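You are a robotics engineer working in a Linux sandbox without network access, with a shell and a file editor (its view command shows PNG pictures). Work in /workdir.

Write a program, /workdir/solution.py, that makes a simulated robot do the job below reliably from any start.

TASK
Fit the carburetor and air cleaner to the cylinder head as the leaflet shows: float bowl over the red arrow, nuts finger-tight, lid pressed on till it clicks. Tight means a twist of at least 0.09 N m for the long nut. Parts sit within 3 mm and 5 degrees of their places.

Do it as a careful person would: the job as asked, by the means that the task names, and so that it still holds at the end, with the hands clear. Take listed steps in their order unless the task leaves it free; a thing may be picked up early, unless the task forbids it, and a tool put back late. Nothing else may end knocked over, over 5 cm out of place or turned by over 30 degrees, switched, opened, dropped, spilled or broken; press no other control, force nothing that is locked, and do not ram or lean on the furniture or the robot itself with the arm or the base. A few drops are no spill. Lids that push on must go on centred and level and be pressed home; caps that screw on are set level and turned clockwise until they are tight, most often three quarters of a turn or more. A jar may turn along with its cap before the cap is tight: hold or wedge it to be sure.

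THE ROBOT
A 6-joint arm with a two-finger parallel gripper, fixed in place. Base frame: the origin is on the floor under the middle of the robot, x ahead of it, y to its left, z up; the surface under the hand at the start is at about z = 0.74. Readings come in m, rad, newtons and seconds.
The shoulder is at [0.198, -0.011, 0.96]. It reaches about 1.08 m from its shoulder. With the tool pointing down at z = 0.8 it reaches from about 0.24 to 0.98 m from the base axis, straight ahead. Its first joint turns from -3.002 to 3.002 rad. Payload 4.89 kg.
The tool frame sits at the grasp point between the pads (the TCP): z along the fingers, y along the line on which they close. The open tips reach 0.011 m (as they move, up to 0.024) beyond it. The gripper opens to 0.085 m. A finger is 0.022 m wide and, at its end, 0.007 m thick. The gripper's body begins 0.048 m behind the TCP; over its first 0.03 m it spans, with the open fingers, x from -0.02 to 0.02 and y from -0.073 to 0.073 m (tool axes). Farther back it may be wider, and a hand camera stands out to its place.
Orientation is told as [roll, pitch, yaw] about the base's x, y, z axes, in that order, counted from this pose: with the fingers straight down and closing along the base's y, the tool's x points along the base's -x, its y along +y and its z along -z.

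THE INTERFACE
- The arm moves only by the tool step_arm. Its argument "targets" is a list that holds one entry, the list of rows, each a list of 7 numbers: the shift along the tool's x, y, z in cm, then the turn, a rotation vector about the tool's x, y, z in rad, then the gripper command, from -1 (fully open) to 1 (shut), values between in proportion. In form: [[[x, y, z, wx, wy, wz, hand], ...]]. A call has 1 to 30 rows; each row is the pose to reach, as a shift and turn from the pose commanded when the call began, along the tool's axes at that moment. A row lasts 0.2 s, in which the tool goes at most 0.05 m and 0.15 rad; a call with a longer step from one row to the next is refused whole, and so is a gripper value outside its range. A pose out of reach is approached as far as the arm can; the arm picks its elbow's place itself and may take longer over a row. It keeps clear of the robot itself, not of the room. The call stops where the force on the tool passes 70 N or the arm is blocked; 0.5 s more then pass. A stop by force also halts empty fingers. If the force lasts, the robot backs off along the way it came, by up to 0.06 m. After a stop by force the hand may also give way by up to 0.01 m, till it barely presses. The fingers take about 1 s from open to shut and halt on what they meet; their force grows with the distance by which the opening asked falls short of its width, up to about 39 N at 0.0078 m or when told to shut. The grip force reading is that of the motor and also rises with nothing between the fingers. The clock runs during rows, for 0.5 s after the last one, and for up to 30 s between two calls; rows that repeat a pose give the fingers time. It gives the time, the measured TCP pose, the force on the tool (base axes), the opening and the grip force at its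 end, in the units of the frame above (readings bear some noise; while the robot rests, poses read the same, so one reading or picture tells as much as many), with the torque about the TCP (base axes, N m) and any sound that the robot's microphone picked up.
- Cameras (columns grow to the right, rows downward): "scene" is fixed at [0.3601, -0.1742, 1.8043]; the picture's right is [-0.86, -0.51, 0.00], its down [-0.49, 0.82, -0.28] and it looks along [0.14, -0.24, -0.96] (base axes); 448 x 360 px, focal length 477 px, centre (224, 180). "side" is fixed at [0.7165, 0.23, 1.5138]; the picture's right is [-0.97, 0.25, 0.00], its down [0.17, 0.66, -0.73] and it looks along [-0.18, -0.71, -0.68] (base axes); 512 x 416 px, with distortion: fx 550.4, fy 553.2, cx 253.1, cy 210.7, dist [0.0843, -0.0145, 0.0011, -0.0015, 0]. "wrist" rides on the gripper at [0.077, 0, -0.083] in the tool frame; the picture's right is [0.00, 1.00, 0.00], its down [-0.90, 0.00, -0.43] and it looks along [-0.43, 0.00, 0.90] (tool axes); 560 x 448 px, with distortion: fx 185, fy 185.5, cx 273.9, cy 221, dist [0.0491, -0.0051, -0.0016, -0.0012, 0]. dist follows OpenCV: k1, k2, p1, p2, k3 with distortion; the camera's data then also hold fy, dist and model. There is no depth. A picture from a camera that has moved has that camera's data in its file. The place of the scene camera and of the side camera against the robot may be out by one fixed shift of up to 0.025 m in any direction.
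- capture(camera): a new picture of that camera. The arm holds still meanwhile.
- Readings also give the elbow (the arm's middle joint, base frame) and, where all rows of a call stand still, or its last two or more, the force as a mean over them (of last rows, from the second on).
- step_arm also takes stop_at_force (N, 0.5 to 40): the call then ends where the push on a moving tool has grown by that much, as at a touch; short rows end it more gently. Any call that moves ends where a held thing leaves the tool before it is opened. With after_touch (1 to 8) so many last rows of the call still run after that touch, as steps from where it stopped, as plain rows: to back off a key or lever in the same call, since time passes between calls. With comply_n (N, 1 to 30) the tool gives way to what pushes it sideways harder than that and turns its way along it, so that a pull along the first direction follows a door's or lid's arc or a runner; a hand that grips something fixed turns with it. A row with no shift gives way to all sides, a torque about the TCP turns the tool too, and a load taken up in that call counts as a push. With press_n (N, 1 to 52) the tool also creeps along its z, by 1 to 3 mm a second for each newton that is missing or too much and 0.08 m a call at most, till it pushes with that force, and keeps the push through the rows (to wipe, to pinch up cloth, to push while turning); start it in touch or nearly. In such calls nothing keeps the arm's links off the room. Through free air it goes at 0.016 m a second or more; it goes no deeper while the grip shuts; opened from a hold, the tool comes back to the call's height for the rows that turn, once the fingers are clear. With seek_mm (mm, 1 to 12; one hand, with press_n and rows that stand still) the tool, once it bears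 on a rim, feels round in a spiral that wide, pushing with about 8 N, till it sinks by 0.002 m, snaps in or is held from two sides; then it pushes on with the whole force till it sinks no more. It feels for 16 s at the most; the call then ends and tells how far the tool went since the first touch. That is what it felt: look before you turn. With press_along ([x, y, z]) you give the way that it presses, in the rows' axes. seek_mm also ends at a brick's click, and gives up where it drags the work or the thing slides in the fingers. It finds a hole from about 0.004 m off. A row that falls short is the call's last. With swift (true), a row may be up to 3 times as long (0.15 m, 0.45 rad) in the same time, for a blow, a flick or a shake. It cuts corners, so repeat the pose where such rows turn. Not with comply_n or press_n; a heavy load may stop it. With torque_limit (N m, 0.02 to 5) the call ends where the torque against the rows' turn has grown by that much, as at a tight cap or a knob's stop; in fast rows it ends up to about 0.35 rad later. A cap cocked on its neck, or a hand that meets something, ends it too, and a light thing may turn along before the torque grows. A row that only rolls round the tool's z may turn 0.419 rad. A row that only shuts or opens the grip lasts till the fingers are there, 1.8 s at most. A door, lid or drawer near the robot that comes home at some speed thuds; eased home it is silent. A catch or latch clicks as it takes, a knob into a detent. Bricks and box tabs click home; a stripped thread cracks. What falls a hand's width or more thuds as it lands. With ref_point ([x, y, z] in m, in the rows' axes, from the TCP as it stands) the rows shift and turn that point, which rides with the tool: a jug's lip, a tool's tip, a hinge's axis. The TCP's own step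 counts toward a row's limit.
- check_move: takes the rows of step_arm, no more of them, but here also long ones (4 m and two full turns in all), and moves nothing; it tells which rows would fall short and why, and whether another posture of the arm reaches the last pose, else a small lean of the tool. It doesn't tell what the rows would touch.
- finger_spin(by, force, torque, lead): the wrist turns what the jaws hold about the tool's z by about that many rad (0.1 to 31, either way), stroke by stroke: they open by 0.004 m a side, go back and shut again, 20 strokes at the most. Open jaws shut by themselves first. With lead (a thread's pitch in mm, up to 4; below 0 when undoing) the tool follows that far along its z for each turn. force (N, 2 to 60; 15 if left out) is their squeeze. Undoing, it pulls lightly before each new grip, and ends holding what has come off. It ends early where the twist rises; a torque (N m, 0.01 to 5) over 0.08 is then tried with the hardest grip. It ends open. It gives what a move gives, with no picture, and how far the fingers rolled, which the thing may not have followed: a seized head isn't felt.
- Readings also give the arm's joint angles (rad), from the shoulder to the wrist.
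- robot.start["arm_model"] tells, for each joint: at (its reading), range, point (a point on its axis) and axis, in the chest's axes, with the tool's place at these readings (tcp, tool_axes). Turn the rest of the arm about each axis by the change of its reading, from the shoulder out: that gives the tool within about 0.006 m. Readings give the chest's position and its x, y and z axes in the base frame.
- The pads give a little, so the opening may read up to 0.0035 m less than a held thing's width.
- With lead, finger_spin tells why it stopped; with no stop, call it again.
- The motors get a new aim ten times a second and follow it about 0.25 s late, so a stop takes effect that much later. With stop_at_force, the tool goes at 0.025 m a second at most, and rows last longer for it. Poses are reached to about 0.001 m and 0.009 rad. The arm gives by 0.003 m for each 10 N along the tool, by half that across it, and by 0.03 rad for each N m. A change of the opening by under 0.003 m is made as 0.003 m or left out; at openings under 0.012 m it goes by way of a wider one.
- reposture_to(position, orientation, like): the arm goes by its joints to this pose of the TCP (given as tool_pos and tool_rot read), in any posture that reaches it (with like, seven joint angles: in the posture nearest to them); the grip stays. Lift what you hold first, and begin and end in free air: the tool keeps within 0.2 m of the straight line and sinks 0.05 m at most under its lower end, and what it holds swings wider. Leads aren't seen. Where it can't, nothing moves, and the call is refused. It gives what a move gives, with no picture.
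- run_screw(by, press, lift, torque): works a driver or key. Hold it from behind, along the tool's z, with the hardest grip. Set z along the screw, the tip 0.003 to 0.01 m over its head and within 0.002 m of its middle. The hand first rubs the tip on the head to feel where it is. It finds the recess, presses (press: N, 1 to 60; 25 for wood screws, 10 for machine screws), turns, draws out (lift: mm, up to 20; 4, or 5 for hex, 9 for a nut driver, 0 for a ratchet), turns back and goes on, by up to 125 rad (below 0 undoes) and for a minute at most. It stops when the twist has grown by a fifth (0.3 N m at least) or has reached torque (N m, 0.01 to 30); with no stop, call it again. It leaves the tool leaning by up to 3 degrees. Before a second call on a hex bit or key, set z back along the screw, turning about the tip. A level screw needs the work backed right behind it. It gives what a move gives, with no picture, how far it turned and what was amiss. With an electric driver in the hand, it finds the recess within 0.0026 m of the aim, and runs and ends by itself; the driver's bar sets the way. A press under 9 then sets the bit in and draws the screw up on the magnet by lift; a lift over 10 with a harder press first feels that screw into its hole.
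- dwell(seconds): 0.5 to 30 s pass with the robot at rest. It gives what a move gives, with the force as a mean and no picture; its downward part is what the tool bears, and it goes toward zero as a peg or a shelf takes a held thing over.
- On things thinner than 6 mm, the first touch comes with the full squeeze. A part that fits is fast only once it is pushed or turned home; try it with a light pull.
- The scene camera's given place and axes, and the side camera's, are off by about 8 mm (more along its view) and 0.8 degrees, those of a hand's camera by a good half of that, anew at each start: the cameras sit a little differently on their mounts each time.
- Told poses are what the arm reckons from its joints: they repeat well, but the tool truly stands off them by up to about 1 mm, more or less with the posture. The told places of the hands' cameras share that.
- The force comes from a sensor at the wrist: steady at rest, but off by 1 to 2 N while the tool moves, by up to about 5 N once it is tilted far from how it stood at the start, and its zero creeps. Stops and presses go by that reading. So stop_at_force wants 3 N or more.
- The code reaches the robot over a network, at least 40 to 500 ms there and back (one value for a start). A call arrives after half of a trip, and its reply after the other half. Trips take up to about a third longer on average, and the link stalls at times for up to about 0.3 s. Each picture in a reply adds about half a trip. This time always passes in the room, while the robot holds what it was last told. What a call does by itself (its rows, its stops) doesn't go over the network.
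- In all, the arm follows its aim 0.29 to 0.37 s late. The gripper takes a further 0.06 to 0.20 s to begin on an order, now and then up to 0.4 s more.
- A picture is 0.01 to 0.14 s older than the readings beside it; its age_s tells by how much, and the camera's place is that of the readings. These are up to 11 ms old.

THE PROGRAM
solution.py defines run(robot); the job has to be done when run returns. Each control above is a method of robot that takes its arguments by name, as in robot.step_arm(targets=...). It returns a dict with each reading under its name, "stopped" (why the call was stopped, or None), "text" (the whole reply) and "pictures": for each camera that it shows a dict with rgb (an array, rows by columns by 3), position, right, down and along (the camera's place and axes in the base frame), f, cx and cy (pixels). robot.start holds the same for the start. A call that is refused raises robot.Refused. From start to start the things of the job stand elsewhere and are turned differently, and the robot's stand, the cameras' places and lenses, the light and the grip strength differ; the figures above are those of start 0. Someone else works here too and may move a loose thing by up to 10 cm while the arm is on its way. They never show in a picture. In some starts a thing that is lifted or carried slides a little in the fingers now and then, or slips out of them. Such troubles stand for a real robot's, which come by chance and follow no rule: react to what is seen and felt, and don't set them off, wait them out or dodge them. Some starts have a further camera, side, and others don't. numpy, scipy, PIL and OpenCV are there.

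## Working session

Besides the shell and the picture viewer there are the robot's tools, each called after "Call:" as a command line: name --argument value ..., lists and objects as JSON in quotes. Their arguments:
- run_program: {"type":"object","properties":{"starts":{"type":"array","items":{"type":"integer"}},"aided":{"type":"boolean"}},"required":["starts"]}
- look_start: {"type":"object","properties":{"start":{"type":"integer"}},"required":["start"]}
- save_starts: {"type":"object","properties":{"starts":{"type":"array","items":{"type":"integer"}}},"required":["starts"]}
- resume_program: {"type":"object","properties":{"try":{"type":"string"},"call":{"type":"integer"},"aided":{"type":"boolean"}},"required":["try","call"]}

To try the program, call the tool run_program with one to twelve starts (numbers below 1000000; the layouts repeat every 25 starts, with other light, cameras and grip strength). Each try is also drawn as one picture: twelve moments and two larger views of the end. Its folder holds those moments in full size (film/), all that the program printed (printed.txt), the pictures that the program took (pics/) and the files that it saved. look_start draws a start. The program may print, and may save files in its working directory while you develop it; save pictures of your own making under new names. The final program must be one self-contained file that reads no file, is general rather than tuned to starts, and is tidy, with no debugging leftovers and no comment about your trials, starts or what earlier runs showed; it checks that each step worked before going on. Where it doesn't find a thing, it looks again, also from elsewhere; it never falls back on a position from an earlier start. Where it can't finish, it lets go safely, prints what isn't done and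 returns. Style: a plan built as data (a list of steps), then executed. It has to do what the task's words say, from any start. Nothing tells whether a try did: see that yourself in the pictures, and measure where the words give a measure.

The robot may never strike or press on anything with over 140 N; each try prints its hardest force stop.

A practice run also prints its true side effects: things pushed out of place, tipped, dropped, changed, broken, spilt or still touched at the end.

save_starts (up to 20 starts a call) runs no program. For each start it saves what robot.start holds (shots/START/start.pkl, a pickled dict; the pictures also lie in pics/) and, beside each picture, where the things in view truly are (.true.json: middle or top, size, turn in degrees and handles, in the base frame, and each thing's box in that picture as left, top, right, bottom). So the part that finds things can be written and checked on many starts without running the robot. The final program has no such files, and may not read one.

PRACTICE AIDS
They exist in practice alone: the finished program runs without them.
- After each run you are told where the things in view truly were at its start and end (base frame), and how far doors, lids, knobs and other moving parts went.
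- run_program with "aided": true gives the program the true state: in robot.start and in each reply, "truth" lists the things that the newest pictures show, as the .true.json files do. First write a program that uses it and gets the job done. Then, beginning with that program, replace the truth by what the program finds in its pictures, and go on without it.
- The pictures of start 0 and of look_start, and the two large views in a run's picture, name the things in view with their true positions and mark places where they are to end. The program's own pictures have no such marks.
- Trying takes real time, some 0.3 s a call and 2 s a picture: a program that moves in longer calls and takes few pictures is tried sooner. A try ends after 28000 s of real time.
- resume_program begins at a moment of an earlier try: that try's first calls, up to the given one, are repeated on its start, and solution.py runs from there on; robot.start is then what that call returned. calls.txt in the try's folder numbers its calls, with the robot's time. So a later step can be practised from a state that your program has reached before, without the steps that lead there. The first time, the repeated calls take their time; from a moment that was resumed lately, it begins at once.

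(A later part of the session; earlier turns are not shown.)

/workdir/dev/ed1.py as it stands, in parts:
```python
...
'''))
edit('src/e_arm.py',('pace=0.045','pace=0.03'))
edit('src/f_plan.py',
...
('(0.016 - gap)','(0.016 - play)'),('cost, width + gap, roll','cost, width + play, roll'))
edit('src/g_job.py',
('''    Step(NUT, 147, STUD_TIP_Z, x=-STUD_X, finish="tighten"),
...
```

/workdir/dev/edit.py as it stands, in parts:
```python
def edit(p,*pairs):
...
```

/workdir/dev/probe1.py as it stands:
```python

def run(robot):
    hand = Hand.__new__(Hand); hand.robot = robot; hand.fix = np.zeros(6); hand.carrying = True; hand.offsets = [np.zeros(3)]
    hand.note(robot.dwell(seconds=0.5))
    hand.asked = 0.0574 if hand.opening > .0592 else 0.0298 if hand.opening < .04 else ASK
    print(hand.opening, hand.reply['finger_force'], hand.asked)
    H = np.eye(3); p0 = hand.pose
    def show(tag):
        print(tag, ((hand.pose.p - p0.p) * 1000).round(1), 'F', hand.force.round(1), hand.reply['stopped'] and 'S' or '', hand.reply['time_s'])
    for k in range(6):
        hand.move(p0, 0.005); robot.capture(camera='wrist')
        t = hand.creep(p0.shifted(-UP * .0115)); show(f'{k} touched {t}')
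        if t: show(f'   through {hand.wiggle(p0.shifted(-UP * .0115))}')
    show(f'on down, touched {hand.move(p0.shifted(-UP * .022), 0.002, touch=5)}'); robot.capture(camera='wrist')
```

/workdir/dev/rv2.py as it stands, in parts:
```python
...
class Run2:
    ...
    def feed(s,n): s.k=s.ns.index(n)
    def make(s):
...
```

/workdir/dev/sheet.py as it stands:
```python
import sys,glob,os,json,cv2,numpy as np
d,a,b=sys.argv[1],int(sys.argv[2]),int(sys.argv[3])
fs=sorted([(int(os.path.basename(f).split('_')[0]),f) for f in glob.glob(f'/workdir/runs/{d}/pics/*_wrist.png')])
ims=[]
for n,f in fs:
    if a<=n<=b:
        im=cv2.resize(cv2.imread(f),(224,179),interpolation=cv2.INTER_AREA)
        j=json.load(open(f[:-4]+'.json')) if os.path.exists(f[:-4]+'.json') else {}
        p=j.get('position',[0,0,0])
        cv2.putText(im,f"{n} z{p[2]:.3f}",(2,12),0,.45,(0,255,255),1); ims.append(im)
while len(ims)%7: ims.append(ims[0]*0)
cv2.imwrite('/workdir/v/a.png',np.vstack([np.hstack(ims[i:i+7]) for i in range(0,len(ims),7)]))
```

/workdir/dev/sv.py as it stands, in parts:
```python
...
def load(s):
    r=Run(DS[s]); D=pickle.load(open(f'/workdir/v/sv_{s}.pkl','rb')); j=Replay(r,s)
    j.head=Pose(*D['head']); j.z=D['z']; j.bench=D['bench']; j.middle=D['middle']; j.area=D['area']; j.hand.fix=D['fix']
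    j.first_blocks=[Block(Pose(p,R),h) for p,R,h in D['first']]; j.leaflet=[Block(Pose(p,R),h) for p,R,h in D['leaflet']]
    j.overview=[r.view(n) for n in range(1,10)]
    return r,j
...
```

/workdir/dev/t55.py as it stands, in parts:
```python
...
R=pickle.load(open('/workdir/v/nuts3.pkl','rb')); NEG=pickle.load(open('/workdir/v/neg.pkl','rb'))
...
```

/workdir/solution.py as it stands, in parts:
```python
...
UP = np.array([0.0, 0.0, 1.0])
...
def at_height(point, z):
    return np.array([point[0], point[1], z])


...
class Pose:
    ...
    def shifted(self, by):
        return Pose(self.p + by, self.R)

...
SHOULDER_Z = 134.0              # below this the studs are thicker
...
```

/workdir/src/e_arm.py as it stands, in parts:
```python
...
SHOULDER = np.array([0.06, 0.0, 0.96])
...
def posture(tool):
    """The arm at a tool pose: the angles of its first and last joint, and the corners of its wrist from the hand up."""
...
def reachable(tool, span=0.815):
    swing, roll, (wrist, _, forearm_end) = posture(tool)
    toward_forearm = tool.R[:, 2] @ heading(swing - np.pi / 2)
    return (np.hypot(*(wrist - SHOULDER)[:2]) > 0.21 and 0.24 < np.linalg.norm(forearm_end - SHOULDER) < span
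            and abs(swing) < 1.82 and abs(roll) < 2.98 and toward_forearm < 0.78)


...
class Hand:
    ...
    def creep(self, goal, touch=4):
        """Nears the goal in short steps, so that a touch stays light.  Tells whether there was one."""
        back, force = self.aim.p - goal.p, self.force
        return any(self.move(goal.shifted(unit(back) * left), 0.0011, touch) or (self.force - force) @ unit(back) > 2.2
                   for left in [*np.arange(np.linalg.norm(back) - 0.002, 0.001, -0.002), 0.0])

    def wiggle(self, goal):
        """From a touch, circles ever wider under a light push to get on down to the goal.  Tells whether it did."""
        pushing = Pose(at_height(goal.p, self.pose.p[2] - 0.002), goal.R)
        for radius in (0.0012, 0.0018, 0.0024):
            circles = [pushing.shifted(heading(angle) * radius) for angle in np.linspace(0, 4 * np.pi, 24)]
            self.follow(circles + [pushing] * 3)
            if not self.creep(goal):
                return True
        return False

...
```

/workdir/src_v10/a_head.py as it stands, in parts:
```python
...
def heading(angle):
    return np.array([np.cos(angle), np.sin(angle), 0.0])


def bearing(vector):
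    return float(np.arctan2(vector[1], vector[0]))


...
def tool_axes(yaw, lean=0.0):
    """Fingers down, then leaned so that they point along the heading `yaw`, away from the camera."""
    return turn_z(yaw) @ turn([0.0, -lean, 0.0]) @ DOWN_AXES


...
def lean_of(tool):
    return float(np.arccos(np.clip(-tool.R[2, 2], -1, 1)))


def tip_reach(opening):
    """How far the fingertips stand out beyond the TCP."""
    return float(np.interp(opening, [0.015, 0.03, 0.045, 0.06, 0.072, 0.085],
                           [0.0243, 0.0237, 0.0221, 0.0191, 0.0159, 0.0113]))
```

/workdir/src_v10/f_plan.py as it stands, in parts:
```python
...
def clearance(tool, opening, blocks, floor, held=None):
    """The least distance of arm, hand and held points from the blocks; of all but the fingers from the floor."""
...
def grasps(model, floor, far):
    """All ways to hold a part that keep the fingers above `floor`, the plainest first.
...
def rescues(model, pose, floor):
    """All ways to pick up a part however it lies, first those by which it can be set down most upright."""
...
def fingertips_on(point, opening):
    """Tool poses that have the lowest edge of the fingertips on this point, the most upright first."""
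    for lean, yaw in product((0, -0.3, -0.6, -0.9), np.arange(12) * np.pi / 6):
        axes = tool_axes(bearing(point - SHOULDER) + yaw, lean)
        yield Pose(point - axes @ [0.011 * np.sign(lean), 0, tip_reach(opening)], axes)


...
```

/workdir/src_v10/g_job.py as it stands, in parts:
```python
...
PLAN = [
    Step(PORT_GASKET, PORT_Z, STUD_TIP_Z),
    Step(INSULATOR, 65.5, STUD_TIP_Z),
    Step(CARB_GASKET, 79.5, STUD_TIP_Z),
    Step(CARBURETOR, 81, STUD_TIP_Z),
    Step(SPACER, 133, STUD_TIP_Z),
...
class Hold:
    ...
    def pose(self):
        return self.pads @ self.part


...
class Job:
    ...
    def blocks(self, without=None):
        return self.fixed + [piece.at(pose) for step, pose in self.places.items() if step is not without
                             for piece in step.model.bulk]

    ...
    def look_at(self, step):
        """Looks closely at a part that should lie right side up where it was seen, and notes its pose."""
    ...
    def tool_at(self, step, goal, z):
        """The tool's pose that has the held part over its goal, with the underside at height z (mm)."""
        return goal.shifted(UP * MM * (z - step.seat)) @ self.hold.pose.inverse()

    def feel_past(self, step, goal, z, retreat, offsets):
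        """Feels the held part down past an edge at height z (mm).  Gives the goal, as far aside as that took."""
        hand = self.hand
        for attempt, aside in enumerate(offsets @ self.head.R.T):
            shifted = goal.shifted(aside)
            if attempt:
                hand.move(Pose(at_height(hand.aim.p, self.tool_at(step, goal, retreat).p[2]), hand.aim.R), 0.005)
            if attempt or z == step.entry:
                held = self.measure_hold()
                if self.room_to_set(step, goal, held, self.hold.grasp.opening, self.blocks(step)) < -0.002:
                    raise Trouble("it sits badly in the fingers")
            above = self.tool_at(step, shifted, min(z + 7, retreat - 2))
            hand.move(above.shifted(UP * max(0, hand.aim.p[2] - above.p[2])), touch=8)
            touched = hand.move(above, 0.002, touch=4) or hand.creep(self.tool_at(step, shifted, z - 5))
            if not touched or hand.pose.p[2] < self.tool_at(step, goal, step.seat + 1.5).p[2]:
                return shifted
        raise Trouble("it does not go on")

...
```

Call:
resume_program --try "065_start519" --call 255

```text
start 519: the program ran to its end; ended at 484 s after 59 calls; force stops 0; side effects: ca gasket is still touched; picture: runs/077_start519/film.png
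truly, at the start (base frame, m): port gasket middle [0.859, -0.223, 0.755], turned -133.0 degrees; insulator block middle [0.894, -0.035, 0.747], turned -15.0 degrees; carburetor gasket middle [0.906, -0.268, 0.755], turned -133.0 degrees; carburetor middle [0.826, -0.341, 0.766], turned -102.0 degrees; spacer plate middle [0.953, -0.312, 0.756], turned -133.0 degrees; air cleaner base middle [0.572, -0.53, 0.746], turned -50.0 degrees; pleated filter middle [0.672, -0.6, 0.754], turned -146.0 degrees; foam pad middle [0.787, -0.484, 0.744], turned 11.0 degrees; long nut middle [0.394, -0.269, 0.747], turned -166.0 degrees; long nut middle [0.652, -0.521, 0.747], turned -131.0 degrees; air cleaner lid middle [0.532, -0.689, 0.761], turned -81.0 degrees
truly, at the end (base frame, m): port gasket middle [0.718, -0.293, 0.805], turned -135.0 degrees; insulator block middle [0.727, -0.302, 0.812], turned -134.0 degrees; carburetor gasket middle [0.718, -0.294, 0.857], turned 45.0 degrees; carburetor middle [0.826, -0.341, 0.766], turned -102.0 degrees; spacer plate middle [0.953, -0.312, 0.756], turned -133.0 degrees; air cleaner base middle [0.572, -0.53, 0.746], turned -50.0 degrees; pleated filter middle [0.672, -0.6, 0.754], turned -146.0 degrees; foam pad middle [0.787, -0.484, 0.744], turned 11.0 degrees; long nut middle [0.394, -0.269, 0.747], turned -166.0 degrees; long nut middle [0.652, -0.521, 0.747], turned -131.0 degrees; air cleaner lid middle [0.532, -0.689, 0.761], turned -81.0 degrees; gasket stand middle [0.906, -0.268, 0.747], turned -133.0 degrees; carburetor leaflet middle [0.904, -0.593, 0.873], turned -135.0 degrees
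0.0613 18.2 0.0574
0 touched True [ 0.1  0.3 -4. ] F [ 0.2 -0.9  1.7] S 405.6
   through True [  0.6  -0.3 -11.2] F [ 0.5 -1.3  1.4]  432.2
1 touched False [  0.4   0.  -11.2] F [ 1.  -0.9  1.2]  441.0
2 touched False [ -0.1  -0.5 -11. ] F [ 0.4 -1.3  1.8]  449.7
3 touched True [ 0.5  0.1 -3.8] F [-0.1 -0.8  4.8]  455.1
   through True [  0.3  -0.1 -11.5] F [ 0.7 -1.   1.5]  464.6
4 touched False [  0.3   0.3 -11.9] F [ 0.1 -1.   1.2]  473.4
5 touched False [  0.2  -0.1 -11.2] F [ 1.  -1.6  2. ]  482.1
on down, touched False [  0.2  -0.2 -22.1] F [ 1.2 -1.4  2.1]  484.1
```

```bash
cd /workdir && (cat src/[a-z]_*.py dev/probe1.py; echo "ASK=0.0508") > solution.py
```

```text
(no output)
```

Call:
resume_program --try "065_start519" --call 349

```text
start 519: the program ran to its end; ended at 622 s after 55 calls; force stops 0; side effects: ca carburetor is still touched; picture: runs/078_start519/film.png
truly, at the start (base frame, m): port gasket middle [0.859, -0.223, 0.755], turned -133.0 degrees; insulator block middle [0.894, -0.035, 0.747], turned -15.0 degrees; carburetor gasket middle [0.906, -0.268, 0.755], turned -133.0 degrees; carburetor middle [0.826, -0.341, 0.766], turned -102.0 degrees; spacer plate middle [0.953, -0.312, 0.756], turned -133.0 degrees; air cleaner base middle [0.572, -0.53, 0.746], turned -50.0 degrees; pleated filter middle [0.672, -0.6, 0.754], turned -146.0 degrees; foam pad middle [0.787, -0.484, 0.744], turned 11.0 degrees; long nut middle [0.394, -0.269, 0.747], turned -166.0 degrees; long nut middle [0.652, -0.521, 0.747], turned -131.0 degrees; air cleaner lid middle [0.532, -0.689, 0.761], turned -81.0 degrees
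truly, at the end (base frame, m): port gasket middle [0.718, -0.293, 0.805], turned -135.0 degrees; insulator block middle [0.727, -0.302, 0.812], turned -134.0 degrees; carburetor gasket middle [0.717, -0.293, 0.82], turned 45.0 degrees; carburetor middle [0.707, -0.286, 0.883], turned -135.0 degrees; spacer plate middle [0.953, -0.312, 0.756], turned -133.0 degrees; air cleaner base middle [0.572, -0.53, 0.746], turned -50.0 degrees; pleated filter middle [0.672, -0.6, 0.754], turned -146.0 degrees; foam pad middle [0.787, -0.484, 0.744], turned 11.0 degrees; long nut middle [0.394, -0.269, 0.747], turned -166.0 degrees; long nut middle [0.652, -0.521, 0.747], turned -131.0 degrees; air cleaner lid middle [0.532, -0.689, 0.761], turned -81.0 degrees; gasket stand middle [0.906, -0.268, 0.747], turned -133.0 degrees; carburetor leaflet middle [0.904, -0.593, 0.873], turned -135.0 degrees
0.0588 31.9 0.0508
0 touched True [-0.1  0.1 -3.6] F [-1.5 -2.9 -0.2]  531.8
   through False [ 0.3  0.1 -9.6] F [-0.2 -0.3 -2.2] S 555.2
1 touched False [  0.4   0.  -11. ] F [-2.2 -1.3 -0.3]  563.8
2 touched True [ 0.  -0.1 -5.4] F [-2.8 -1.4 -0.1]  569.4
   through True [ -0.3   0.1 -11.2] F [-1.2 -2.  -0.9]  577.8
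3 touched True [ 0.1  0.  -5.7] F [-1.2 -0.6  0.2]  583.2
   through True [  0.    0.1 -11.3] F [-0.5 -1.2 -1.1]  591.5
4 touched True [ 0.   0.3 -5.3] F [-2.9 -1.6 -0.7]  596.9
   through True [ -0.3   0.2 -11.5] F [-0.7 -0.5 -1.6]  605.3
5 touched True [-0.2  0.2 -5.5] F [-0.1  0.1 -1.7] S 612.0
   through True [  0.1  -0.2 -10.7] F [-2.  -2.1 -1.1]  620.4
on down, touched False [ -0.1   0.4 -21.8] F [-2.  -0.8  0. ]  622.3
```

```bash
cd /workdir && cp v/solution_071.py solution.py; ls runs | tail -5
```

```text
074_start1007
075_start516
076_start1013
077_start519
078_start519
```

```bash
cd /workdir && python3 - <<'EOF'
exec(open('/workdir/dev/edit.py').read())
edit('src/e_arm.py',('''        pushing = Pose(at_height(goal.p, self.pose.p[2] - 0.002), goal.R)
        for radius in (0.0012, 0.0018, 0.0024):
''','''        for radius in (0.0012, 0.0018, 0.0024):
            pushing = goal.shifted(UP * max(0, self.pose.p[2] - goal.p[2] - 0.002))
'''))
edit('src/g_job.py',('''            above = self.tool_at(step, shifted, min(z + 7, retreat - 2))
''','''            above, below = (self.tool_at(step, shifted, height) for height in (min(z + 7, retreat - 2), z - 5))
'''),
('''or hand.creep(self.tool_at(step, shifted, z - 5))
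            if not touched or hand.pose.p[2] < self.tool_at(step, goal, step.seat + 1.5).p[2]:
''','''or hand.creep(below)
            caught = touched and hand.pose.p[2] > self.tool_at(step, goal, step.seat + 1.5).p[2]
            if not caught or (z == SHOULDER_Z and hand.wiggle(below)):
'''))
EOF
dev/build.sh final && cp solution.py v/solution_079.py && diff v/solution_071.py solution.py; awk 'length>120' solution.py; rm -rf runs/065_*/pics
```

```text
1983 solution.py
1100a1101,1110
>     def wiggle(self, goal):
>         """From a touch, circles ever wider under a light push to get on down to the goal.  Tells whether it did."""
>         for radius in (0.0012, 0.0018, 0.0024):
>             pushing = goal.shifted(UP * max(0, self.pose.p[2] - goal.p[2] - 0.002))
>             circles = [pushing.shifted(heading(angle) * radius) for angle in np.linspace(0, 4 * np.pi, 24)]
>             self.follow(circles + [pushing] * 3)
>             if not self.creep(goal):
>                 return True
>         return False
> 
1808c1818
<             above = self.tool_at(step, shifted, min(z + 7, retreat - 2))
---
>             above, below = (self.tool_at(step, shifted, height) for height in (min(z + 7, retreat - 2), z - 5))
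1810,1811c1820,1822
<             touched = hand.move(above, 0.002, touch=4) or hand.creep(self.tool_at(step, shifted, z - 5))
<             if not touched or hand.pose.p[2] < self.tool_at(step, goal, step.seat + 1.5).p[2]:
---
>             touched = hand.move(above, 0.002, touch=4) or hand.creep(below)
>             caught = touched and hand.pose.p[2] > self.tool_at(step, goal, step.seat + 1.5).p[2]
>             if not caught or (z == SHOULDER_Z and hand.wiggle(below)):
```

Call:
run_program --starts '[2007,2004,2012,2013,2014,2015,2016,2017,2018,2019,2020,2022]'

```text
start 2007: the program ran to its end; ended at 371 s after 185 calls; force stops 0; side effects: none; picture: runs/079_start2007/film.png
truly, at the start (base frame, m): port gasket middle [0.805, -0.19, 0.755], turned -159.0 degrees; insulator block middle [1.043, -0.268, 0.747], turned 126.0 degrees; carburetor gasket middle [0.829, -0.251, 0.755], turned -159.0 degrees; carburetor middle [0.964, -0.406, 0.766], turned 44.0 degrees; spacer plate middle [0.852, -0.311, 0.756], turned -159.0 degrees; air cleaner base middle [0.527, -0.613, 0.746], turned 167.0 degrees; pleated filter middle [0.381, -0.722, 0.754], turned 94.0 degrees; foam pad middle [0.809, -0.509, 0.744], turned -1.0 degrees; long nut middle [0.486, -0.709, 0.747], turned 151.0 degrees; long nut middle [0.502, -0.889, 0.747], turned 92.0 degrees; air cleaner lid middle [0.464, -0.386, 0.761], turned 111.0 degrees
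truly, at the end (base frame, m): port gasket middle [0.682, -0.399, 0.805], turned -135.0 degrees; insulator block middle [0.691, -0.408, 0.812], turned -134.0 degrees; carburetor gasket middle [0.683, -0.4, 0.82], turned -134.0 degrees; carburetor middle [1.036, -0.463, 0.766], turned 41.0 degrees; spacer plate middle [0.852, -0.311, 0.756], turned -159.0 degrees; air cleaner base middle [0.527, -0.613, 0.746], turned 167.0 degrees; pleated filter middle [0.381, -0.722, 0.754], turned 94.0 degrees; foam pad middle [0.809, -0.509, 0.744], turned -1.0 degrees; long nut middle [0.486, -0.709, 0.747], turned 151.0 degrees; long nut middle [0.502, -0.889, 0.747], turned 92.0 degrees; air cleaner lid middle [0.464, -0.386, 0.761], turned 111.0 degrees; gasket stand middle [0.829, -0.25, 0.747], turned -159.0 degrees; hank of rope middle [1.245, -0.368, 0.784], turned -129.0 degrees; carburetor leaflet middle [0.869, -0.705, 0.873], turned -135.0 degrees; hub cap middle [1.085, -0.103, 0.754], turned -135.0 degrees; axle nut middle [1.039, -0.014, 0.746], turned -123.0 degrees
port gasket: fitted
insulator block: fitted
carburetor gasket: fitted
carburetor: it cannot be reached
carburetor: it cannot be reached
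Stopped: the carburetor could not be fitted.  Not done: carburetor, spacer plate, air cleaner base, long nut, long nut, pleated filter, foam pad, air cleaner lid.

start 2004: the program ran to its end; ended at 1385 s after 593 calls; force stops 0; side effects: none; picture: runs/079_start2004/film.png
truly, at the start (base frame, m): port gasket middle [0.57, 0.306, 0.755], turned -109.0 degrees; insulator block middle [0.705, 0.428, 0.747], turned 104.0 degrees; carburetor gasket middle [0.632, 0.285, 0.755], turned -109.0 degrees; carburetor middle [0.847, 0.478, 0.766], turned 62.0 degrees; spacer plate middle [0.693, 0.264, 0.756], turned -109.0 degrees; air cleaner base middle [0.529, 0.048, 0.746], turned -157.0 degrees; pleated filter middle [0.871, -0.347, 0.754], turned 22.0 degrees; foam pad middle [0.574, -0.27, 0.744], turned -157.0 degrees; long nut middle [0.791, 0.101, 0.747], turned 102.0 degrees; long nut middle [0.735, -0.05, 0.747], turned 58.0 degrees; air cleaner lid middle [0.792, -0.165, 0.761], turned -96.0 degrees
truly, at the end (base frame, m): port gasket middle [0.665, 0.15, 0.805], turned -91.0 degrees; insulator block middle [0.677, 0.15, 0.812], turned -91.0 degrees; carburetor gasket middle [0.665, 0.15, 0.82], turned -90.0 degrees; carburetor middle [0.653, 0.147, 0.847], turned -90.0 degrees; spacer plate middle [0.666, 0.15, 0.875], turned -90.0 degrees; air cleaner base middle [0.665, 0.15, 0.883], turned -90.0 degrees; pleated filter middle [0.665, 0.15, 0.895], turned 91.0 degrees; foam pad middle [0.665, 0.151, 0.913], turned -90.0 degrees; long nut middle [0.665, 0.129, 0.89], turned -114.0 degrees; long nut middle [0.665, 0.172, 0.89], turned 112.0 degrees; air cleaner lid middle [0.665, 0.15, 0.902], turned 90.0 degrees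; gasket stand middle [0.633, 0.284, 0.747], turned -109.0 degrees; carburetor leaflet middle [0.98, 0.135, 0.873], turned -82.0 degrees
port gasket: fitted
insulator block: fitted
carburetor gasket: fitted
carburetor: fitted
spacer plate: fitted
air cleaner base: fitted
long nut: fitted
long nut: fitted
pleated filter: fitted
foam pad: fitted
air cleaner lid: fitted

start 2012: the program ran to its end; ended at 1256 s after 532 calls; force stops 0; side effects: none; picture: runs/079_start2012/film.png
truly, at the start (base frame, m): port gasket middle [0.742, -0.188, 0.755], turned -116.0 degrees; insulator block middle [0.852, -0.099, 0.747], turned -125.0 degrees; carburetor gasket middle [0.8, -0.217, 0.755], turned -116.0 degrees; carburetor middle [0.93, -0.33, 0.766], turned -7.0 degrees; spacer plate middle [0.858, -0.246, 0.756], turned -116.0 degrees; air cleaner base middle [0.715, -0.404, 0.746], turned 1.0 degrees; pleated filter middle [0.251, -0.549, 0.754], turned -5.0 degrees; foam pad middle [0.399, -0.545, 0.744], turned 135.0 degrees; long nut middle [0.355, -0.639, 0.747], turned 58.0 degrees; long nut middle [0.377, -0.702, 0.747], turned -148.0 degrees; air cleaner lid middle [0.501, -0.426, 0.761], turned 75.0 degrees
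truly, at the end (base frame, m): port gasket middle [0.647, -0.293, 0.805], turned -136.0 degrees; insulator block middle [0.656, -0.302, 0.812], turned -134.0 degrees; carburetor gasket middle [0.647, -0.294, 0.82], turned -135.0 degrees; carburetor middle [0.636, -0.286, 0.847], turned -135.0 degrees; spacer plate middle [0.647, -0.294, 0.875], turned -135.0 degrees; air cleaner base middle [0.647, -0.293, 0.883], turned 45.0 degrees; pleated filter middle [0.648, -0.293, 0.895], turned 45.0 degrees; foam pad middle [0.647, -0.293, 0.913], turned -135.0 degrees; long nut middle [0.632, -0.309, 0.89], turned 93.0 degrees; long nut middle [0.662, -0.278, 0.89], turned 78.0 degrees; air cleaner lid middle [0.647, -0.293, 0.902], turned -135.0 degrees; gasket stand middle [0.8, -0.217, 0.747], turned -116.0 degrees; carburetor leaflet middle [0.791, -0.627, 0.873], turned -139.0 degrees
port gasket: fitted
insulator block: fitted
carburetor gasket: fitted
carburetor: fitted
spacer plate: fitted
air cleaner base: fitted
long nut: fitted
long nut: fitted
pleated filter: fitted
foam pad: fitted
air cleaner lid: fitted

start 2013: the program ran to its end; ended at 1504 s after 583 calls; force stops 0; side effects: none; picture: runs/079_start2013/film.png
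truly, at the start (base frame, m): port gasket middle [0.773, -0.223, 0.755], turned -136.0 degrees; insulator block middle [0.713, -0.376, 0.747], turned 110.0 degrees; carburetor gasket middle [0.818, -0.27, 0.755], turned -136.0 degrees; carburetor middle [0.744, -0.04, 0.766], turned 18.0 degrees; spacer plate middle [0.864, -0.316, 0.756], turned -136.0 degrees; air cleaner base middle [0.523, -0.469, 0.746], turned 88.0 degrees; pleated filter middle [0.638, -0.546, 0.754], turned -103.0 degrees; foam pad middle [0.394, -0.296, 0.744], turned -142.0 degrees; long nut middle [0.431, -0.541, 0.747], turned -161.0 degrees; long nut middle [0.335, -0.426, 0.747], turned 75.0 degrees; air cleaner lid middle [0.501, -0.629, 0.761], turned 125.0 degrees
truly, at the end (base frame, m): port gasket middle [0.647, -0.293, 0.805], turned -135.0 degrees; insulator block middle [0.655, -0.302, 0.812], turned -135.0 degrees; carburetor gasket middle [0.647, -0.294, 0.82], turned -136.0 degrees; carburetor middle [0.636, -0.287, 0.847], turned -135.0 degrees; spacer plate middle [0.647, -0.294, 0.875], turned -136.0 degrees; air cleaner base middle [0.647, -0.294, 0.883], turned -134.0 degrees; pleated filter middle [0.646, -0.294, 0.895], turned 46.0 degrees; foam pad middle [0.647, -0.294, 0.913], turned 45.0 degrees; long nut middle [0.662, -0.278, 0.89], turned 111.0 degrees; long nut middle [0.632, -0.309, 0.89], turned 90.0 degrees; air cleaner lid middle [0.647, -0.294, 0.902], turned -134.0 degrees; gasket stand middle [0.818, -0.269, 0.747], turned -136.0 degrees; carburetor leaflet middle [0.837, -0.581, 0.873], turned -137.0 degrees
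port gasket: fitted
insulator block: it slipped in the fingers
insulator block: fitted
carburetor gasket: fitted
carburetor: fitted
spacer plate: fitted
air cleaner base: it is no longer where it was seen
air cleaner base: fitted
long nut: fitted
long nut: fitted
pleated filter: fitted
foam pad: fitted
air cleaner lid: fitted

start 2014: the program ran to its end; ended at 2376 s after 820 calls; force stops 0; side effects: none; picture: runs/079_start2014/film.png
truly, at the start (base frame, m): port gasket middle [0.771, 0.479, 0.755], turned -114.0 degrees; insulator block middle [0.587, 0.471, 0.747], turned -44.0 degrees; carburetor gasket middle [0.83, 0.452, 0.755], turned -114.0 degrees; carburetor middle [0.844, 0.237, 0.766], turned -50.0 degrees; spacer plate middle [0.889, 0.426, 0.756], turned -114.0 degrees; air cleaner base middle [0.595, 0.19, 0.746], turned -82.0 degrees; pleated filter middle [0.84, -0.159, 0.754], turned 172.0 degrees; foam pad middle [0.799, 0.065, 0.744], turned 156.0 degrees; long nut middle [0.784, -0.037, 0.747], turned -106.0 degrees; long nut middle [0.654, 0.068, 0.747], turned -157.0 degrees; air cleaner lid middle [0.593, -0.087, 0.761], turned -175.0 degrees
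truly, at the end (base frame, m): port gasket middle [0.715, 0.299, 0.805], turned -90.0 degrees; insulator block middle [0.727, 0.3, 0.812], turned -90.0 degrees; carburetor gasket middle [0.715, 0.3, 0.82], turned -90.0 degrees; carburetor middle [0.702, 0.297, 0.847], turned -91.0 degrees; spacer plate middle [0.715, 0.3, 0.875], turned 89.0 degrees; air cleaner base middle [0.715, 0.299, 0.883], turned 90.0 degrees; pleated filter middle [0.715, 0.299, 0.895], turned -90.0 degrees; foam pad middle [0.716, 0.3, 0.913], turned -90.0 degrees; long nut middle [0.715, 0.278, 0.89], turned -129.0 degrees; long nut middle [0.715, 0.321, 0.89], turned 155.0 degrees; air cleaner lid middle [0.715, 0.299, 0.902], turned -90.0 degrees; gasket stand middle [0.83, 0.453, 0.747], turned -114.0 degrees; carburetor leaflet middle [1.062, 0.212, 0.873], turned -91.0 degrees
port gasket: fitted
insulator block: fitted
carburetor gasket: fitted
carburetor: fitted
spacer plate: fitted
air cleaner base: fitted
long nut: fitted
long nut: it slipped in the fingers
long nut: fitted
pleated filter: it slipped in the fingers
pleated filter: it slipped in the fingers
pleated filter: fitted
foam pad: fitted
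air cleaner lid: fitted

start 2015: the program ran to its end; ended at 1437 s after 570 calls; force stops 0; side effects: none; picture: runs/079_start2015/film.png
truly, at the start (base frame, m): port gasket middle [0.701, -0.355, 0.755], turned -153.0 degrees; insulator block middle [0.577, -0.29, 0.747], turned -17.0 degrees; carburetor gasket middle [0.73, -0.412, 0.755], turned -153.0 degrees; carburetor middle [0.518, -0.647, 0.766], turned 30.0 degrees; spacer plate middle [0.759, -0.47, 0.756], turned -153.0 degrees; air cleaner base middle [0.328, -0.644, 0.746], turned 12.0 degrees; pleated filter middle [0.415, -0.328, 0.754], turned -167.0 degrees; foam pad middle [0.505, -0.886, 0.744], turned 97.0 degrees; long nut middle [0.481, -0.573, 0.747], turned 134.0 degrees; long nut middle [0.357, -0.773, 0.747], turned -164.0 degrees; air cleaner lid middle [0.216, -0.823, 0.761], turned -65.0 degrees; gasket stand middle [0.73, -0.412, 0.747], turned -153.0 degrees
truly, at the end (base frame, m): port gasket middle [0.541, -0.47, 0.805], turned -136.0 degrees; insulator block middle [0.55, -0.478, 0.812], turned -135.0 degrees; carburetor gasket middle [0.541, -0.47, 0.82], turned -135.0 degrees; carburetor middle [0.53, -0.464, 0.847], turned -135.0 degrees; spacer plate middle [0.541, -0.47, 0.875], turned -135.0 degrees; air cleaner base middle [0.541, -0.47, 0.883], turned 45.0 degrees; pleated filter middle [0.541, -0.47, 0.895], turned 45.0 degrees; foam pad middle [0.54, -0.47, 0.913], turned -135.0 degrees; long nut middle [0.526, -0.485, 0.89], turned 166.0 degrees; long nut middle [0.556, -0.455, 0.89], turned 66.0 degrees; air cleaner lid middle [0.541, -0.47, 0.902], turned -135.0 degrees; gasket stand middle [0.73, -0.412, 0.747], turned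 -153.0 degrees; carburetor leaflet middle [0.748, -0.695, 0.873], turned -139.0 degrees
port gasket: fitted
insulator block: fitted
carburetor gasket: fitted
carburetor: fitted
spacer plate: fitted
air cleaner base: fitted
long nut: fitted
long nut: fitted
pleated filter: fitted
foam pad: fitted
air cleaner lid: fitted

start 2016: the program ran to its end; ended at 1285 s after 538 calls; force stops 0; side effects: none; picture: runs/079_start2016/film.png
truly, at the start (base frame, m): port gasket middle [0.604, 0.558, 0.755], turned -82.0 degrees; insulator block middle [0.468, 0.536, 0.747], turned -24.0 degrees; carburetor gasket middle [0.669, 0.566, 0.755], turned -82.0 degrees; carburetor middle [0.5, 0.695, 0.766], turned 37.0 degrees; spacer plate middle [0.733, 0.575, 0.756], turned -82.0 degrees; air cleaner base middle [0.52, 0.25, 0.746], turned 131.0 degrees; pleated filter middle [0.746, 0.324, 0.754], turned -60.0 degrees; foam pad middle [0.579, -0.081, 0.744], turned 47.0 degrees; long nut middle [0.549, 0.115, 0.747], turned -48.0 degrees; long nut middle [0.669, 0.278, 0.747], turned 44.0 degrees; air cleaner lid middle [0.729, 0.03, 0.761], turned 4.0 degrees
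truly, at the end (base frame, m): port gasket middle [0.565, 0.399, 0.805], turned -91.0 degrees; insulator block middle [0.578, 0.399, 0.812], turned -91.0 degrees; carburetor gasket middle [0.565, 0.4, 0.82], turned -90.0 degrees; carburetor middle [0.553, 0.397, 0.847], turned -90.0 degrees; spacer plate middle [0.566, 0.4, 0.875], turned -90.0 degrees; air cleaner base middle [0.565, 0.399, 0.883], turned -90.0 degrees; pleated filter middle [0.565, 0.399, 0.895], turned 90.0 degrees; foam pad middle [0.565, 0.4, 0.913], turned 90.0 degrees; long nut middle [0.565, 0.421, 0.89], turned 127.0 degrees; long nut middle [0.565, 0.378, 0.89], turned 139.0 degrees; air cleaner lid middle [0.565, 0.399, 0.902], turned 90.0 degrees; gasket stand middle [0.668, 0.566, 0.747], turned -82.0 degrees; carburetor leaflet middle [0.909, 0.32, 0.873], turned -90.0 degrees
port gasket: fitted
insulator block: fitted
carburetor gasket: fitted
carburetor: fitted
spacer plate: fitted
air cleaner base: fitted
long nut: fitted
long nut: fitted
pleated filter: fitted
foam pad: fitted
air cleaner lid: fitted

start 2017: the program ran to its end; ended at 2458 s after 965 calls; force stops 0; side effects: none; picture: runs/079_start2017/film.png
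truly, at the start (base frame, m): port gasket middle [0.819, -0.284, 0.755], turned -161.0 degrees; insulator block middle [0.763, -0.536, 0.747], turned 26.0 degrees; carburetor gasket middle [0.84, -0.346, 0.755], turned -161.0 degrees; carburetor middle [0.635, -0.36, 0.766], turned 149.0 degrees; spacer plate middle [0.861, -0.407, 0.756], turned -161.0 degrees; air cleaner base middle [0.409, -0.592, 0.746], turned -39.0 degrees; pleated filter middle [0.267, -0.646, 0.754], turned 178.0 degrees; foam pad middle [0.612, -0.592, 0.744], turned -23.0 degrees; long nut middle [0.855, -0.575, 0.747], turned 131.0 degrees; long nut middle [0.597, -0.742, 0.747], turned -22.0 degrees; air cleaner lid middle [0.547, -0.908, 0.761], turned -126.0 degrees
truly, at the end (base frame, m): port gasket middle [0.682, -0.471, 0.805], turned -136.0 degrees; insulator block middle [0.691, -0.48, 0.812], turned -136.0 degrees; carburetor gasket middle [0.682, -0.471, 0.82], turned -134.0 degrees; carburetor middle [0.672, -0.463, 0.847], turned -136.0 degrees; spacer plate middle [0.683, -0.47, 0.875], turned -135.0 degrees; air cleaner base middle [0.683, -0.47, 0.883], turned -135.0 degrees; pleated filter middle [0.683, -0.471, 0.895], turned 45.0 degrees; foam pad middle [0.683, -0.47, 0.913], turned 45.0 degrees; long nut middle [0.667, -0.485, 0.89], turned 122.0 degrees; long nut middle [0.698, -0.455, 0.89], turned 106.0 degrees; air cleaner lid middle [0.683, -0.47, 0.902], turned -135.0 degrees; gasket stand middle [0.84, -0.345, 0.747], turned -161.0 degrees; carburetor leaflet middle [0.869, -0.77, 0.873], turned -135.0 degrees
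port gasket: fitted
insulator block: fitted
carburetor gasket: fitted
carburetor: fitted
spacer plate: fitted
air cleaner base: fitted
long nut: fitted
long nut: it does not go on
long nut: fitted
pleated filter: it slipped in the fingers
pleated filter: the arm fell short of a pose
pleated filter: fitted
foam pad: fitted
air cleaner lid: fitted

start 2018: the program ran to its end; ended at 1368 s after 546 calls; force stops 0; side effects: none; picture: runs/079_start2018/film.png
truly, at the start (base frame, m): port gasket middle [0.726, 0.296, 0.755], turned -59.0 degrees; insulator block middle [0.582, 0.239, 0.747], turned 170.0 degrees; carburetor gasket middle [0.781, 0.33, 0.755], turned -59.0 degrees; carburetor middle [0.828, 0.12, 0.766], turned -157.0 degrees; spacer plate middle [0.837, 0.364, 0.756], turned -59.0 degrees; air cleaner base middle [0.768, 0.013, 0.746], turned -9.0 degrees; pleated filter middle [0.529, -0.252, 0.754], turned 154.0 degrees; foam pad middle [0.546, -0.11, 0.744], turned 68.0 degrees; long nut middle [0.531, -0.018, 0.747], turned -163.0 degrees; long nut middle [0.636, -0.116, 0.747], turned 172.0 degrees; air cleaner lid middle [0.89, -0.237, 0.761], turned -52.0 degrees
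truly, at the end (base frame, m): port gasket middle [0.715, 0.15, 0.805], turned -91.0 degrees; insulator block middle [0.727, 0.15, 0.812], turned -89.0 degrees; carburetor gasket middle [0.715, 0.15, 0.82], turned -89.0 degrees; carburetor middle [0.703, 0.147, 0.847], turned -90.0 degrees; spacer plate middle [0.715, 0.15, 0.875], turned -90.0 degrees; air cleaner base middle [0.715, 0.149, 0.883], turned 90.0 degrees; pleated filter middle [0.716, 0.149, 0.895], turned -90.0 degrees; foam pad middle [0.715, 0.15, 0.913], turned -89.0 degrees; long nut middle [0.715, 0.171, 0.89], turned 126.0 degrees; long nut middle [0.715, 0.128, 0.89], turned 141.0 degrees; air cleaner lid middle [0.715, 0.149, 0.902], turned 90.0 degrees; gasket stand middle [0.781, 0.33, 0.747], turned -59.0 degrees; carburetor leaflet middle [1.059, 0.07, 0.873], turned -90.0 degrees
port gasket: fitted
insulator block: fitted
carburetor gasket: fitted
carburetor: fitted
spacer plate: fitted
air cleaner base: fitted
long nut: fitted
long nut: fitted
pleated filter: fitted
foam pad: fitted
air cleaner lid: fitted

start 2019: the program ran to its end; ended at 1665 s after 617 calls; force stops 0; side effects: none; picture: runs/079_start2019/film.png
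truly, at the start (base frame, m): port gasket middle [0.859, -0.223, 0.755], turned -133.0 degrees; insulator block middle [0.894, -0.035, 0.747], turned -15.0 degrees; carburetor gasket middle [0.906, -0.268, 0.755], turned -133.0 degrees; carburetor middle [0.826, -0.341, 0.766], turned -102.0 degrees; spacer plate middle [0.953, -0.312, 0.756], turned -133.0 degrees; air cleaner base middle [0.572, -0.53, 0.746], turned -50.0 degrees; pleated filter middle [0.672, -0.6, 0.754], turned -146.0 degrees; foam pad middle [0.787, -0.484, 0.744], turned 11.0 degrees; long nut middle [0.394, -0.269, 0.747], turned -166.0 degrees; long nut middle [0.652, -0.521, 0.747], turned -131.0 degrees; air cleaner lid middle [0.532, -0.689, 0.761], turned -81.0 degrees
truly, at the end (base frame, m): port gasket middle [0.717, -0.293, 0.805], turned -135.0 degrees; insulator block middle [0.726, -0.302, 0.812], turned -135.0 degrees; carburetor gasket middle [0.718, -0.294, 0.82], turned 45.0 degrees; carburetor middle [0.707, -0.286, 0.847], turned -135.0 degrees; spacer plate middle [0.717, -0.294, 0.875], turned 45.0 degrees; air cleaner base middle [0.718, -0.294, 0.883], turned 45.0 degrees; pleated filter middle [0.717, -0.294, 0.895], turned -135.0 degrees; foam pad middle [0.718, -0.294, 0.913], turned 45.0 degrees; long nut middle [0.733, -0.278, 0.89], turned 109.0 degrees; long nut middle [0.703, -0.309, 0.89], turned 126.0 degrees; air cleaner lid middle [0.718, -0.294, 0.902], turned 45.0 degrees; gasket stand middle [0.906, -0.268, 0.747], turned -133.0 degrees; carburetor leaflet middle [0.904, -0.593, 0.873], turned -135.0 degrees
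port gasket: fitted
insulator block: fitted
carburetor gasket: fitted
carburetor: fitted
spacer plate: fitted
air cleaner base: it slipped in the fingers
air cleaner base: fitted
long nut: fitted
long nut: fitted
pleated filter: fitted
foam pad: fitted
air cleaner lid: fitted

start 2020: the program ran to its end; ended at 1534 s after 566 calls; force stops 0; side effects: none; picture: runs/079_start2020/film.png
truly, at the start (base frame, m): port gasket middle [0.724, -0.268, 0.755], turned -113.0 degrees; insulator block middle [0.942, -0.276, 0.747], turned 127.0 degrees; carburetor gasket middle [0.783, -0.294, 0.755], turned -113.0 degrees; carburetor middle [1.004, -0.36, 0.766], turned 109.0 degrees; spacer plate middle [0.843, -0.32, 0.756], turned -113.0 degrees; air cleaner base middle [0.489, -0.389, 0.746], turned 21.0 degrees; pleated filter middle [0.418, -0.826, 0.754], turned 8.0 degrees; foam pad middle [0.302, -0.61, 0.744], turned -127.0 degrees; long nut middle [0.33, -0.516, 0.747], turned -147.0 degrees; long nut middle [0.566, -0.773, 0.747], turned -86.0 degrees; air cleaner lid middle [0.538, -0.625, 0.761], turned 60.0 degrees
truly, at the end (base frame, m): port gasket middle [0.647, -0.436, 0.805], turned -135.0 degrees; insulator block middle [0.655, -0.444, 0.812], turned -135.0 degrees; carburetor gasket middle [0.647, -0.435, 0.82], turned -135.0 degrees; carburetor middle [0.636, -0.429, 0.847], turned -135.0 degrees; spacer plate middle [0.648, -0.435, 0.875], turned -135.0 degrees; air cleaner base middle [0.647, -0.434, 0.883], turned -135.0 degrees; pleated filter middle [0.646, -0.435, 0.895], turned -135.0 degrees; foam pad middle [0.646, -0.435, 0.913], turned -134.0 degrees; long nut middle [0.662, -0.42, 0.89], turned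 98.0 degrees; long nut middle [0.632, -0.45, 0.89], turned 127.0 degrees; air cleaner lid middle [0.647, -0.434, 0.902], turned 46.0 degrees; gasket stand middle [0.783, -0.294, 0.747], turned -113.0 degrees; carburetor leaflet middle [0.861, -0.659, 0.873], turned -138.0 degrees
port gasket: fitted
insulator block: fitted
carburetor gasket: fitted
carburetor: fitted
spacer plate: fitted
air cleaner base: fitted
long nut: fitted
long nut: fitted
pleated filter: fitted
foam pad: fitted
air cleaner lid: fitted

start 2022: the program ran to its end; ended at 1512 s after 548 calls; force stops 0; side effects: none; picture: runs/079_start2022/film.png
truly, at the start (base frame, m): port gasket middle [0.591, -0.175, 0.755], turned -98.0 degrees; insulator block middle [0.667, -0.009, 0.747], turned 58.0 degrees; carburetor gasket middle [0.656, -0.185, 0.755], turned -98.0 degrees; carburetor middle [0.863, -0.161, 0.766], turned 49.0 degrees; spacer plate middle [0.72, -0.194, 0.756], turned -98.0 degrees; air cleaner base middle [0.176, -0.555, 0.746], turned 9.0 degrees; pleated filter middle [0.36, -0.746, 0.754], turned -127.0 degrees; foam pad middle [0.499, -0.394, 0.744], turned 137.0 degrees; long nut middle [0.412, -0.434, 0.747], turned -107.0 degrees; long nut middle [0.46, -0.477, 0.747], turned -27.0 degrees; air cleaner lid middle [0.551, -0.589, 0.761], turned -132.0 degrees; gasket stand middle [0.655, -0.184, 0.747], turned -98.0 degrees
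truly, at the end (base frame, m): port gasket middle [0.612, -0.329, 0.805], turned -136.0 degrees; insulator block middle [0.62, -0.337, 0.812], turned -135.0 degrees; carburetor gasket middle [0.611, -0.329, 0.82], turned -135.0 degrees; carburetor middle [0.601, -0.322, 0.847], turned -136.0 degrees; spacer plate middle [0.611, -0.329, 0.875], turned -136.0 degrees; air cleaner base middle [0.611, -0.329, 0.883], turned -135.0 degrees; pleated filter middle [0.612, -0.329, 0.895], turned 45.0 degrees; foam pad middle [0.611, -0.328, 0.913], turned 45.0 degrees; long nut middle [0.627, -0.314, 0.89], turned 66.0 degrees; long nut middle [0.596, -0.344, 0.89], turned 96.0 degrees; air cleaner lid middle [0.611, -0.329, 0.902], turned 45.0 degrees; gasket stand middle [0.655, -0.185, 0.747], turned -98.0 degrees; carburetor leaflet middle [0.828, -0.578, 0.873], turned -131.0 degrees
port gasket: fitted
insulator block: fitted
carburetor gasket: fitted
carburetor: fitted
spacer plate: fitted
air cleaner base: fitted
long nut: fitted
long nut: fitted
pleated filter: fitted
foam pad: fitted
air cleaner lid: fitted
```

```bash
cd /workdir && cmp solution.py v/solution_079.py && python3 dev/sheet.py 079_start2007 90 400; tail -25 runs/079_start2007/calls.txt | tr '\n' ';'
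```

```text
161 317.4 s step_arm;162 318.4 s step_arm;163 321.1 s step_arm;164 322.3 s step_arm;165 323.5 s step_arm;166 326.2 s step_arm;167 327.8 s step_arm;168 330.5 s step_arm;169 333.5 s step_arm;170 333.8 s capture;171 339.0 s step_arm;172 339.2 s capture;173 342.9 s step_arm;174 345.0 s step_arm;175 345.3 s capture;176 347.3 s step_arm;177 349.9 s step_arm;178 351.6 s step_arm;179 351.8 s capture;180 359.4 s step_arm;181 361.3 s step_arm;182 363.2 s step_arm;183 363.4 s capture;184 363.8 s capture;185 371.2 s step_arm;
```

View /workdir/v/a.png

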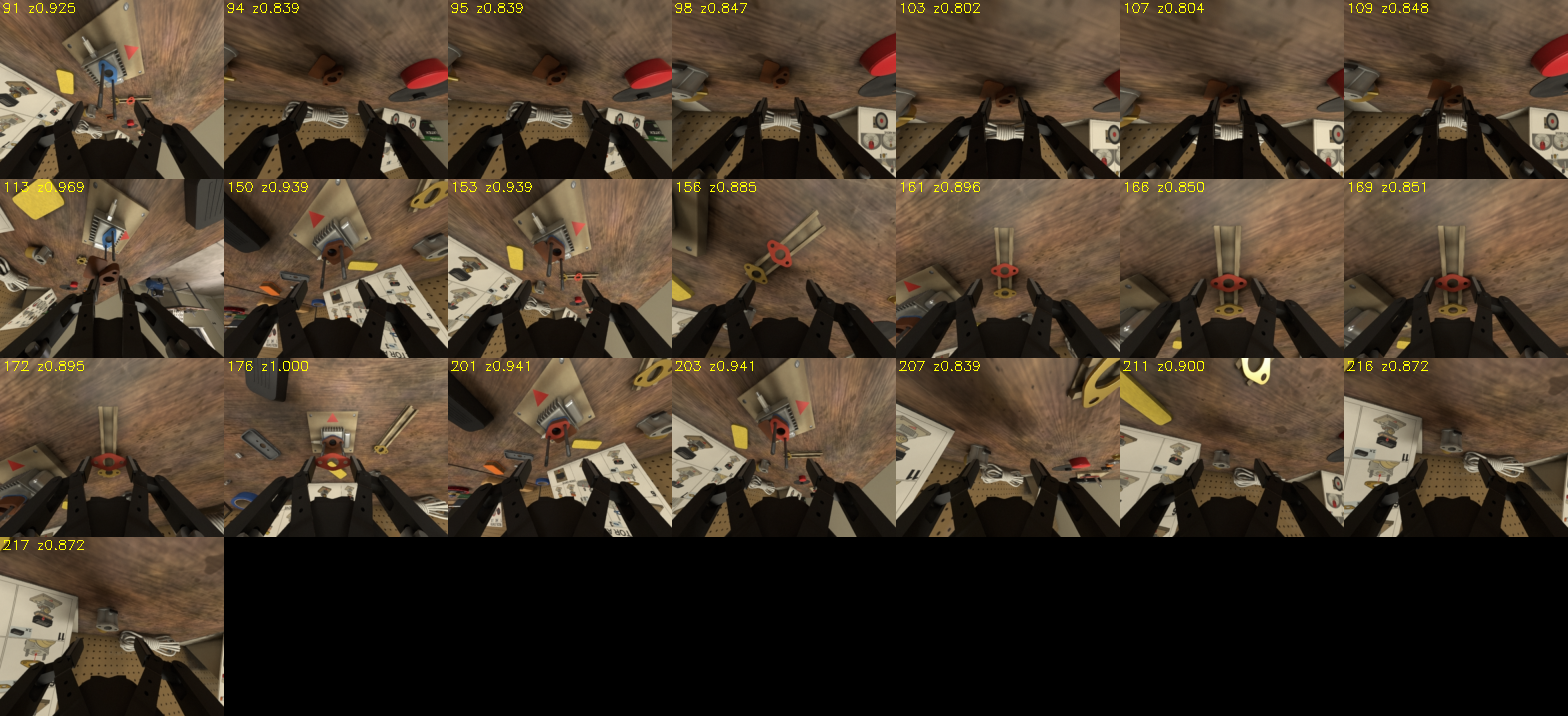

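```bash
cd /workdir && export OMP_NUM_THREADS=1 OPENBLAS_NUM_THREADS=1 && cat > dev/t61.py <<'EOF'
exec(open('/workdir/dev/rv2.py').read())
r=Run2('079_start2007'); j=r.make(); st=PLAN[3]
D=pickle.load(open('/workdir/v/s2_079_start2007.pkl','rb'))
for k in (3,4,5): j.places[PLAN[k]]=D['places'][k]
j.done=PLAN[:3]
r.feed(207); print(j.look_at(st),j.places[st].p,np.degrees(j.places[st].yaw)); r.feed(216); print(j.look_at(st),j.places[st].p,np.degrees(j.places[st].yaw))
pose=j.places[st]; print('radius',np.hypot(*(pose.p-SHOULDER)[:2])); B=j.blocks(st)
def info(t,o):
    sw,ro,(w,_,f)=posture(t); return (np.linalg.norm(f-SHOULDER),ro,t.R[:,2]@heading(sw-np.pi/2),np.degrees(lean_of(t)),clearance(t,o,B,j.z+.006))
for name,G in (('near',grasps(st.model,.0006,False)),('far',grasps(st.model,.0006,True)),('resc',rescues(st.model,pose,j.z+.0012))):
    G=sorted(G,key=lambda g:np.linalg.norm(posture(pose@g.tool)[2][2]-SHOULDER))
    print(name,len(G))
    for g in G[:15:3]: print('  ',np.round(info(pose@g.tool,g.opening),3),round(g.width,4))
top=at_height(pose(st.model.centre),pose(st.model.corners)[:,2].max())
for name,p in (('top',top),('body',pose([0,0,.052])),('nearest',pose([-.018,0,.052]))):
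    print(name,np.round(sorted(info(t,.02) for t in fingertips_on(p+UP*.003,.02))[:2],3))
    T=[Pose(p-tool_axes(bearing(p-SHOULDER)+y,l)@[.011*np.sign(l),0,tip_reach(.02)],tool_axes(bearing(p-SHOULDER)+y,l)) for l in np.arange(-1.4,1.41,.1) for y in np.arange(72)*np.pi/36]
    print('  any',np.round(sorted(info(t,.02) for t in T if reachable(t,.9))[:2],3))
EOF
time python3 dev/t61.py
```

```text
True [ 1.0263 -0.4556  0.7398] 41.33604081960364
True [ 1.0266 -0.4559  0.7393] 41.21802529780192
radius 1.068705283908166
near 204
   [ 0.823 -2.924  0.271 52.563 -0.017] 0.0588
   [ 0.823  0.217  0.271 52.563 -0.017] 0.0588
   [ 0.824  0.183  0.301 60.063 -0.013] 0.0588
   [ 0.824 -2.958  0.301 60.063 -0.013] 0.0588
   [ 0.829 -2.896  0.236 45.063 -0.018] 0.0588
far 10584
   [ 0.804 -2.632 -0.033 56.581 -0.03 ] 0.0649
   [ 0.804  0.509 -0.033 56.581 -0.03 ] 0.0649
   [ 0.804 -2.638 -0.06  54.435 -0.033] 0.0649
   [ 0.804  0.504 -0.06  54.435 -0.033] 0.0649
   [ 0.805  0.513 -0.007 58.745 -0.038] 0.0649
resc 2366
   [ 0.813 -2.936  0.289 56.    -0.009] 0.0588
   [ 0.813  0.206  0.289 56.    -0.009] 0.0588
   [ 0.815 -2.936  0.289 56.    -0.022] 0.0588
   [ 0.815 -2.937  0.288 56.    -0.011] 0.0588
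   [ 0.816 -2.903  0.253 48.    -0.017] 0.0588
top [[ 0.792  3.044 -0.122 51.566 -0.03 ]
 [ 0.813  2.584 -0.555 51.566  0.013]]
  any [[ 0.786 -0.074 -0.144 63.025 -0.044]
 [ 0.786 -0.126 -0.24  63.025 -0.037]]
body [[ 0.797  3.045 -0.121 51.566 -0.03 ]
 [ 0.817  2.585 -0.554 51.566  0.008]]
  any [[ 0.79  -0.073 -0.143 63.025 -0.045]
 [ 0.79  -0.126 -0.24  63.025 -0.037]]
nearest [[ 0.79   3.044 -0.122 51.566 -0.031]
 [ 0.81   2.584 -0.555 51.566  0.01 ]]
  any [[ 0.783 -0.074 -0.144 63.025 -0.041]
 [ 0.783 -0.127 -0.241 63.025 -0.031]]
real	1m4.467s
user	1m3.603s
sys	0m1.138s
```

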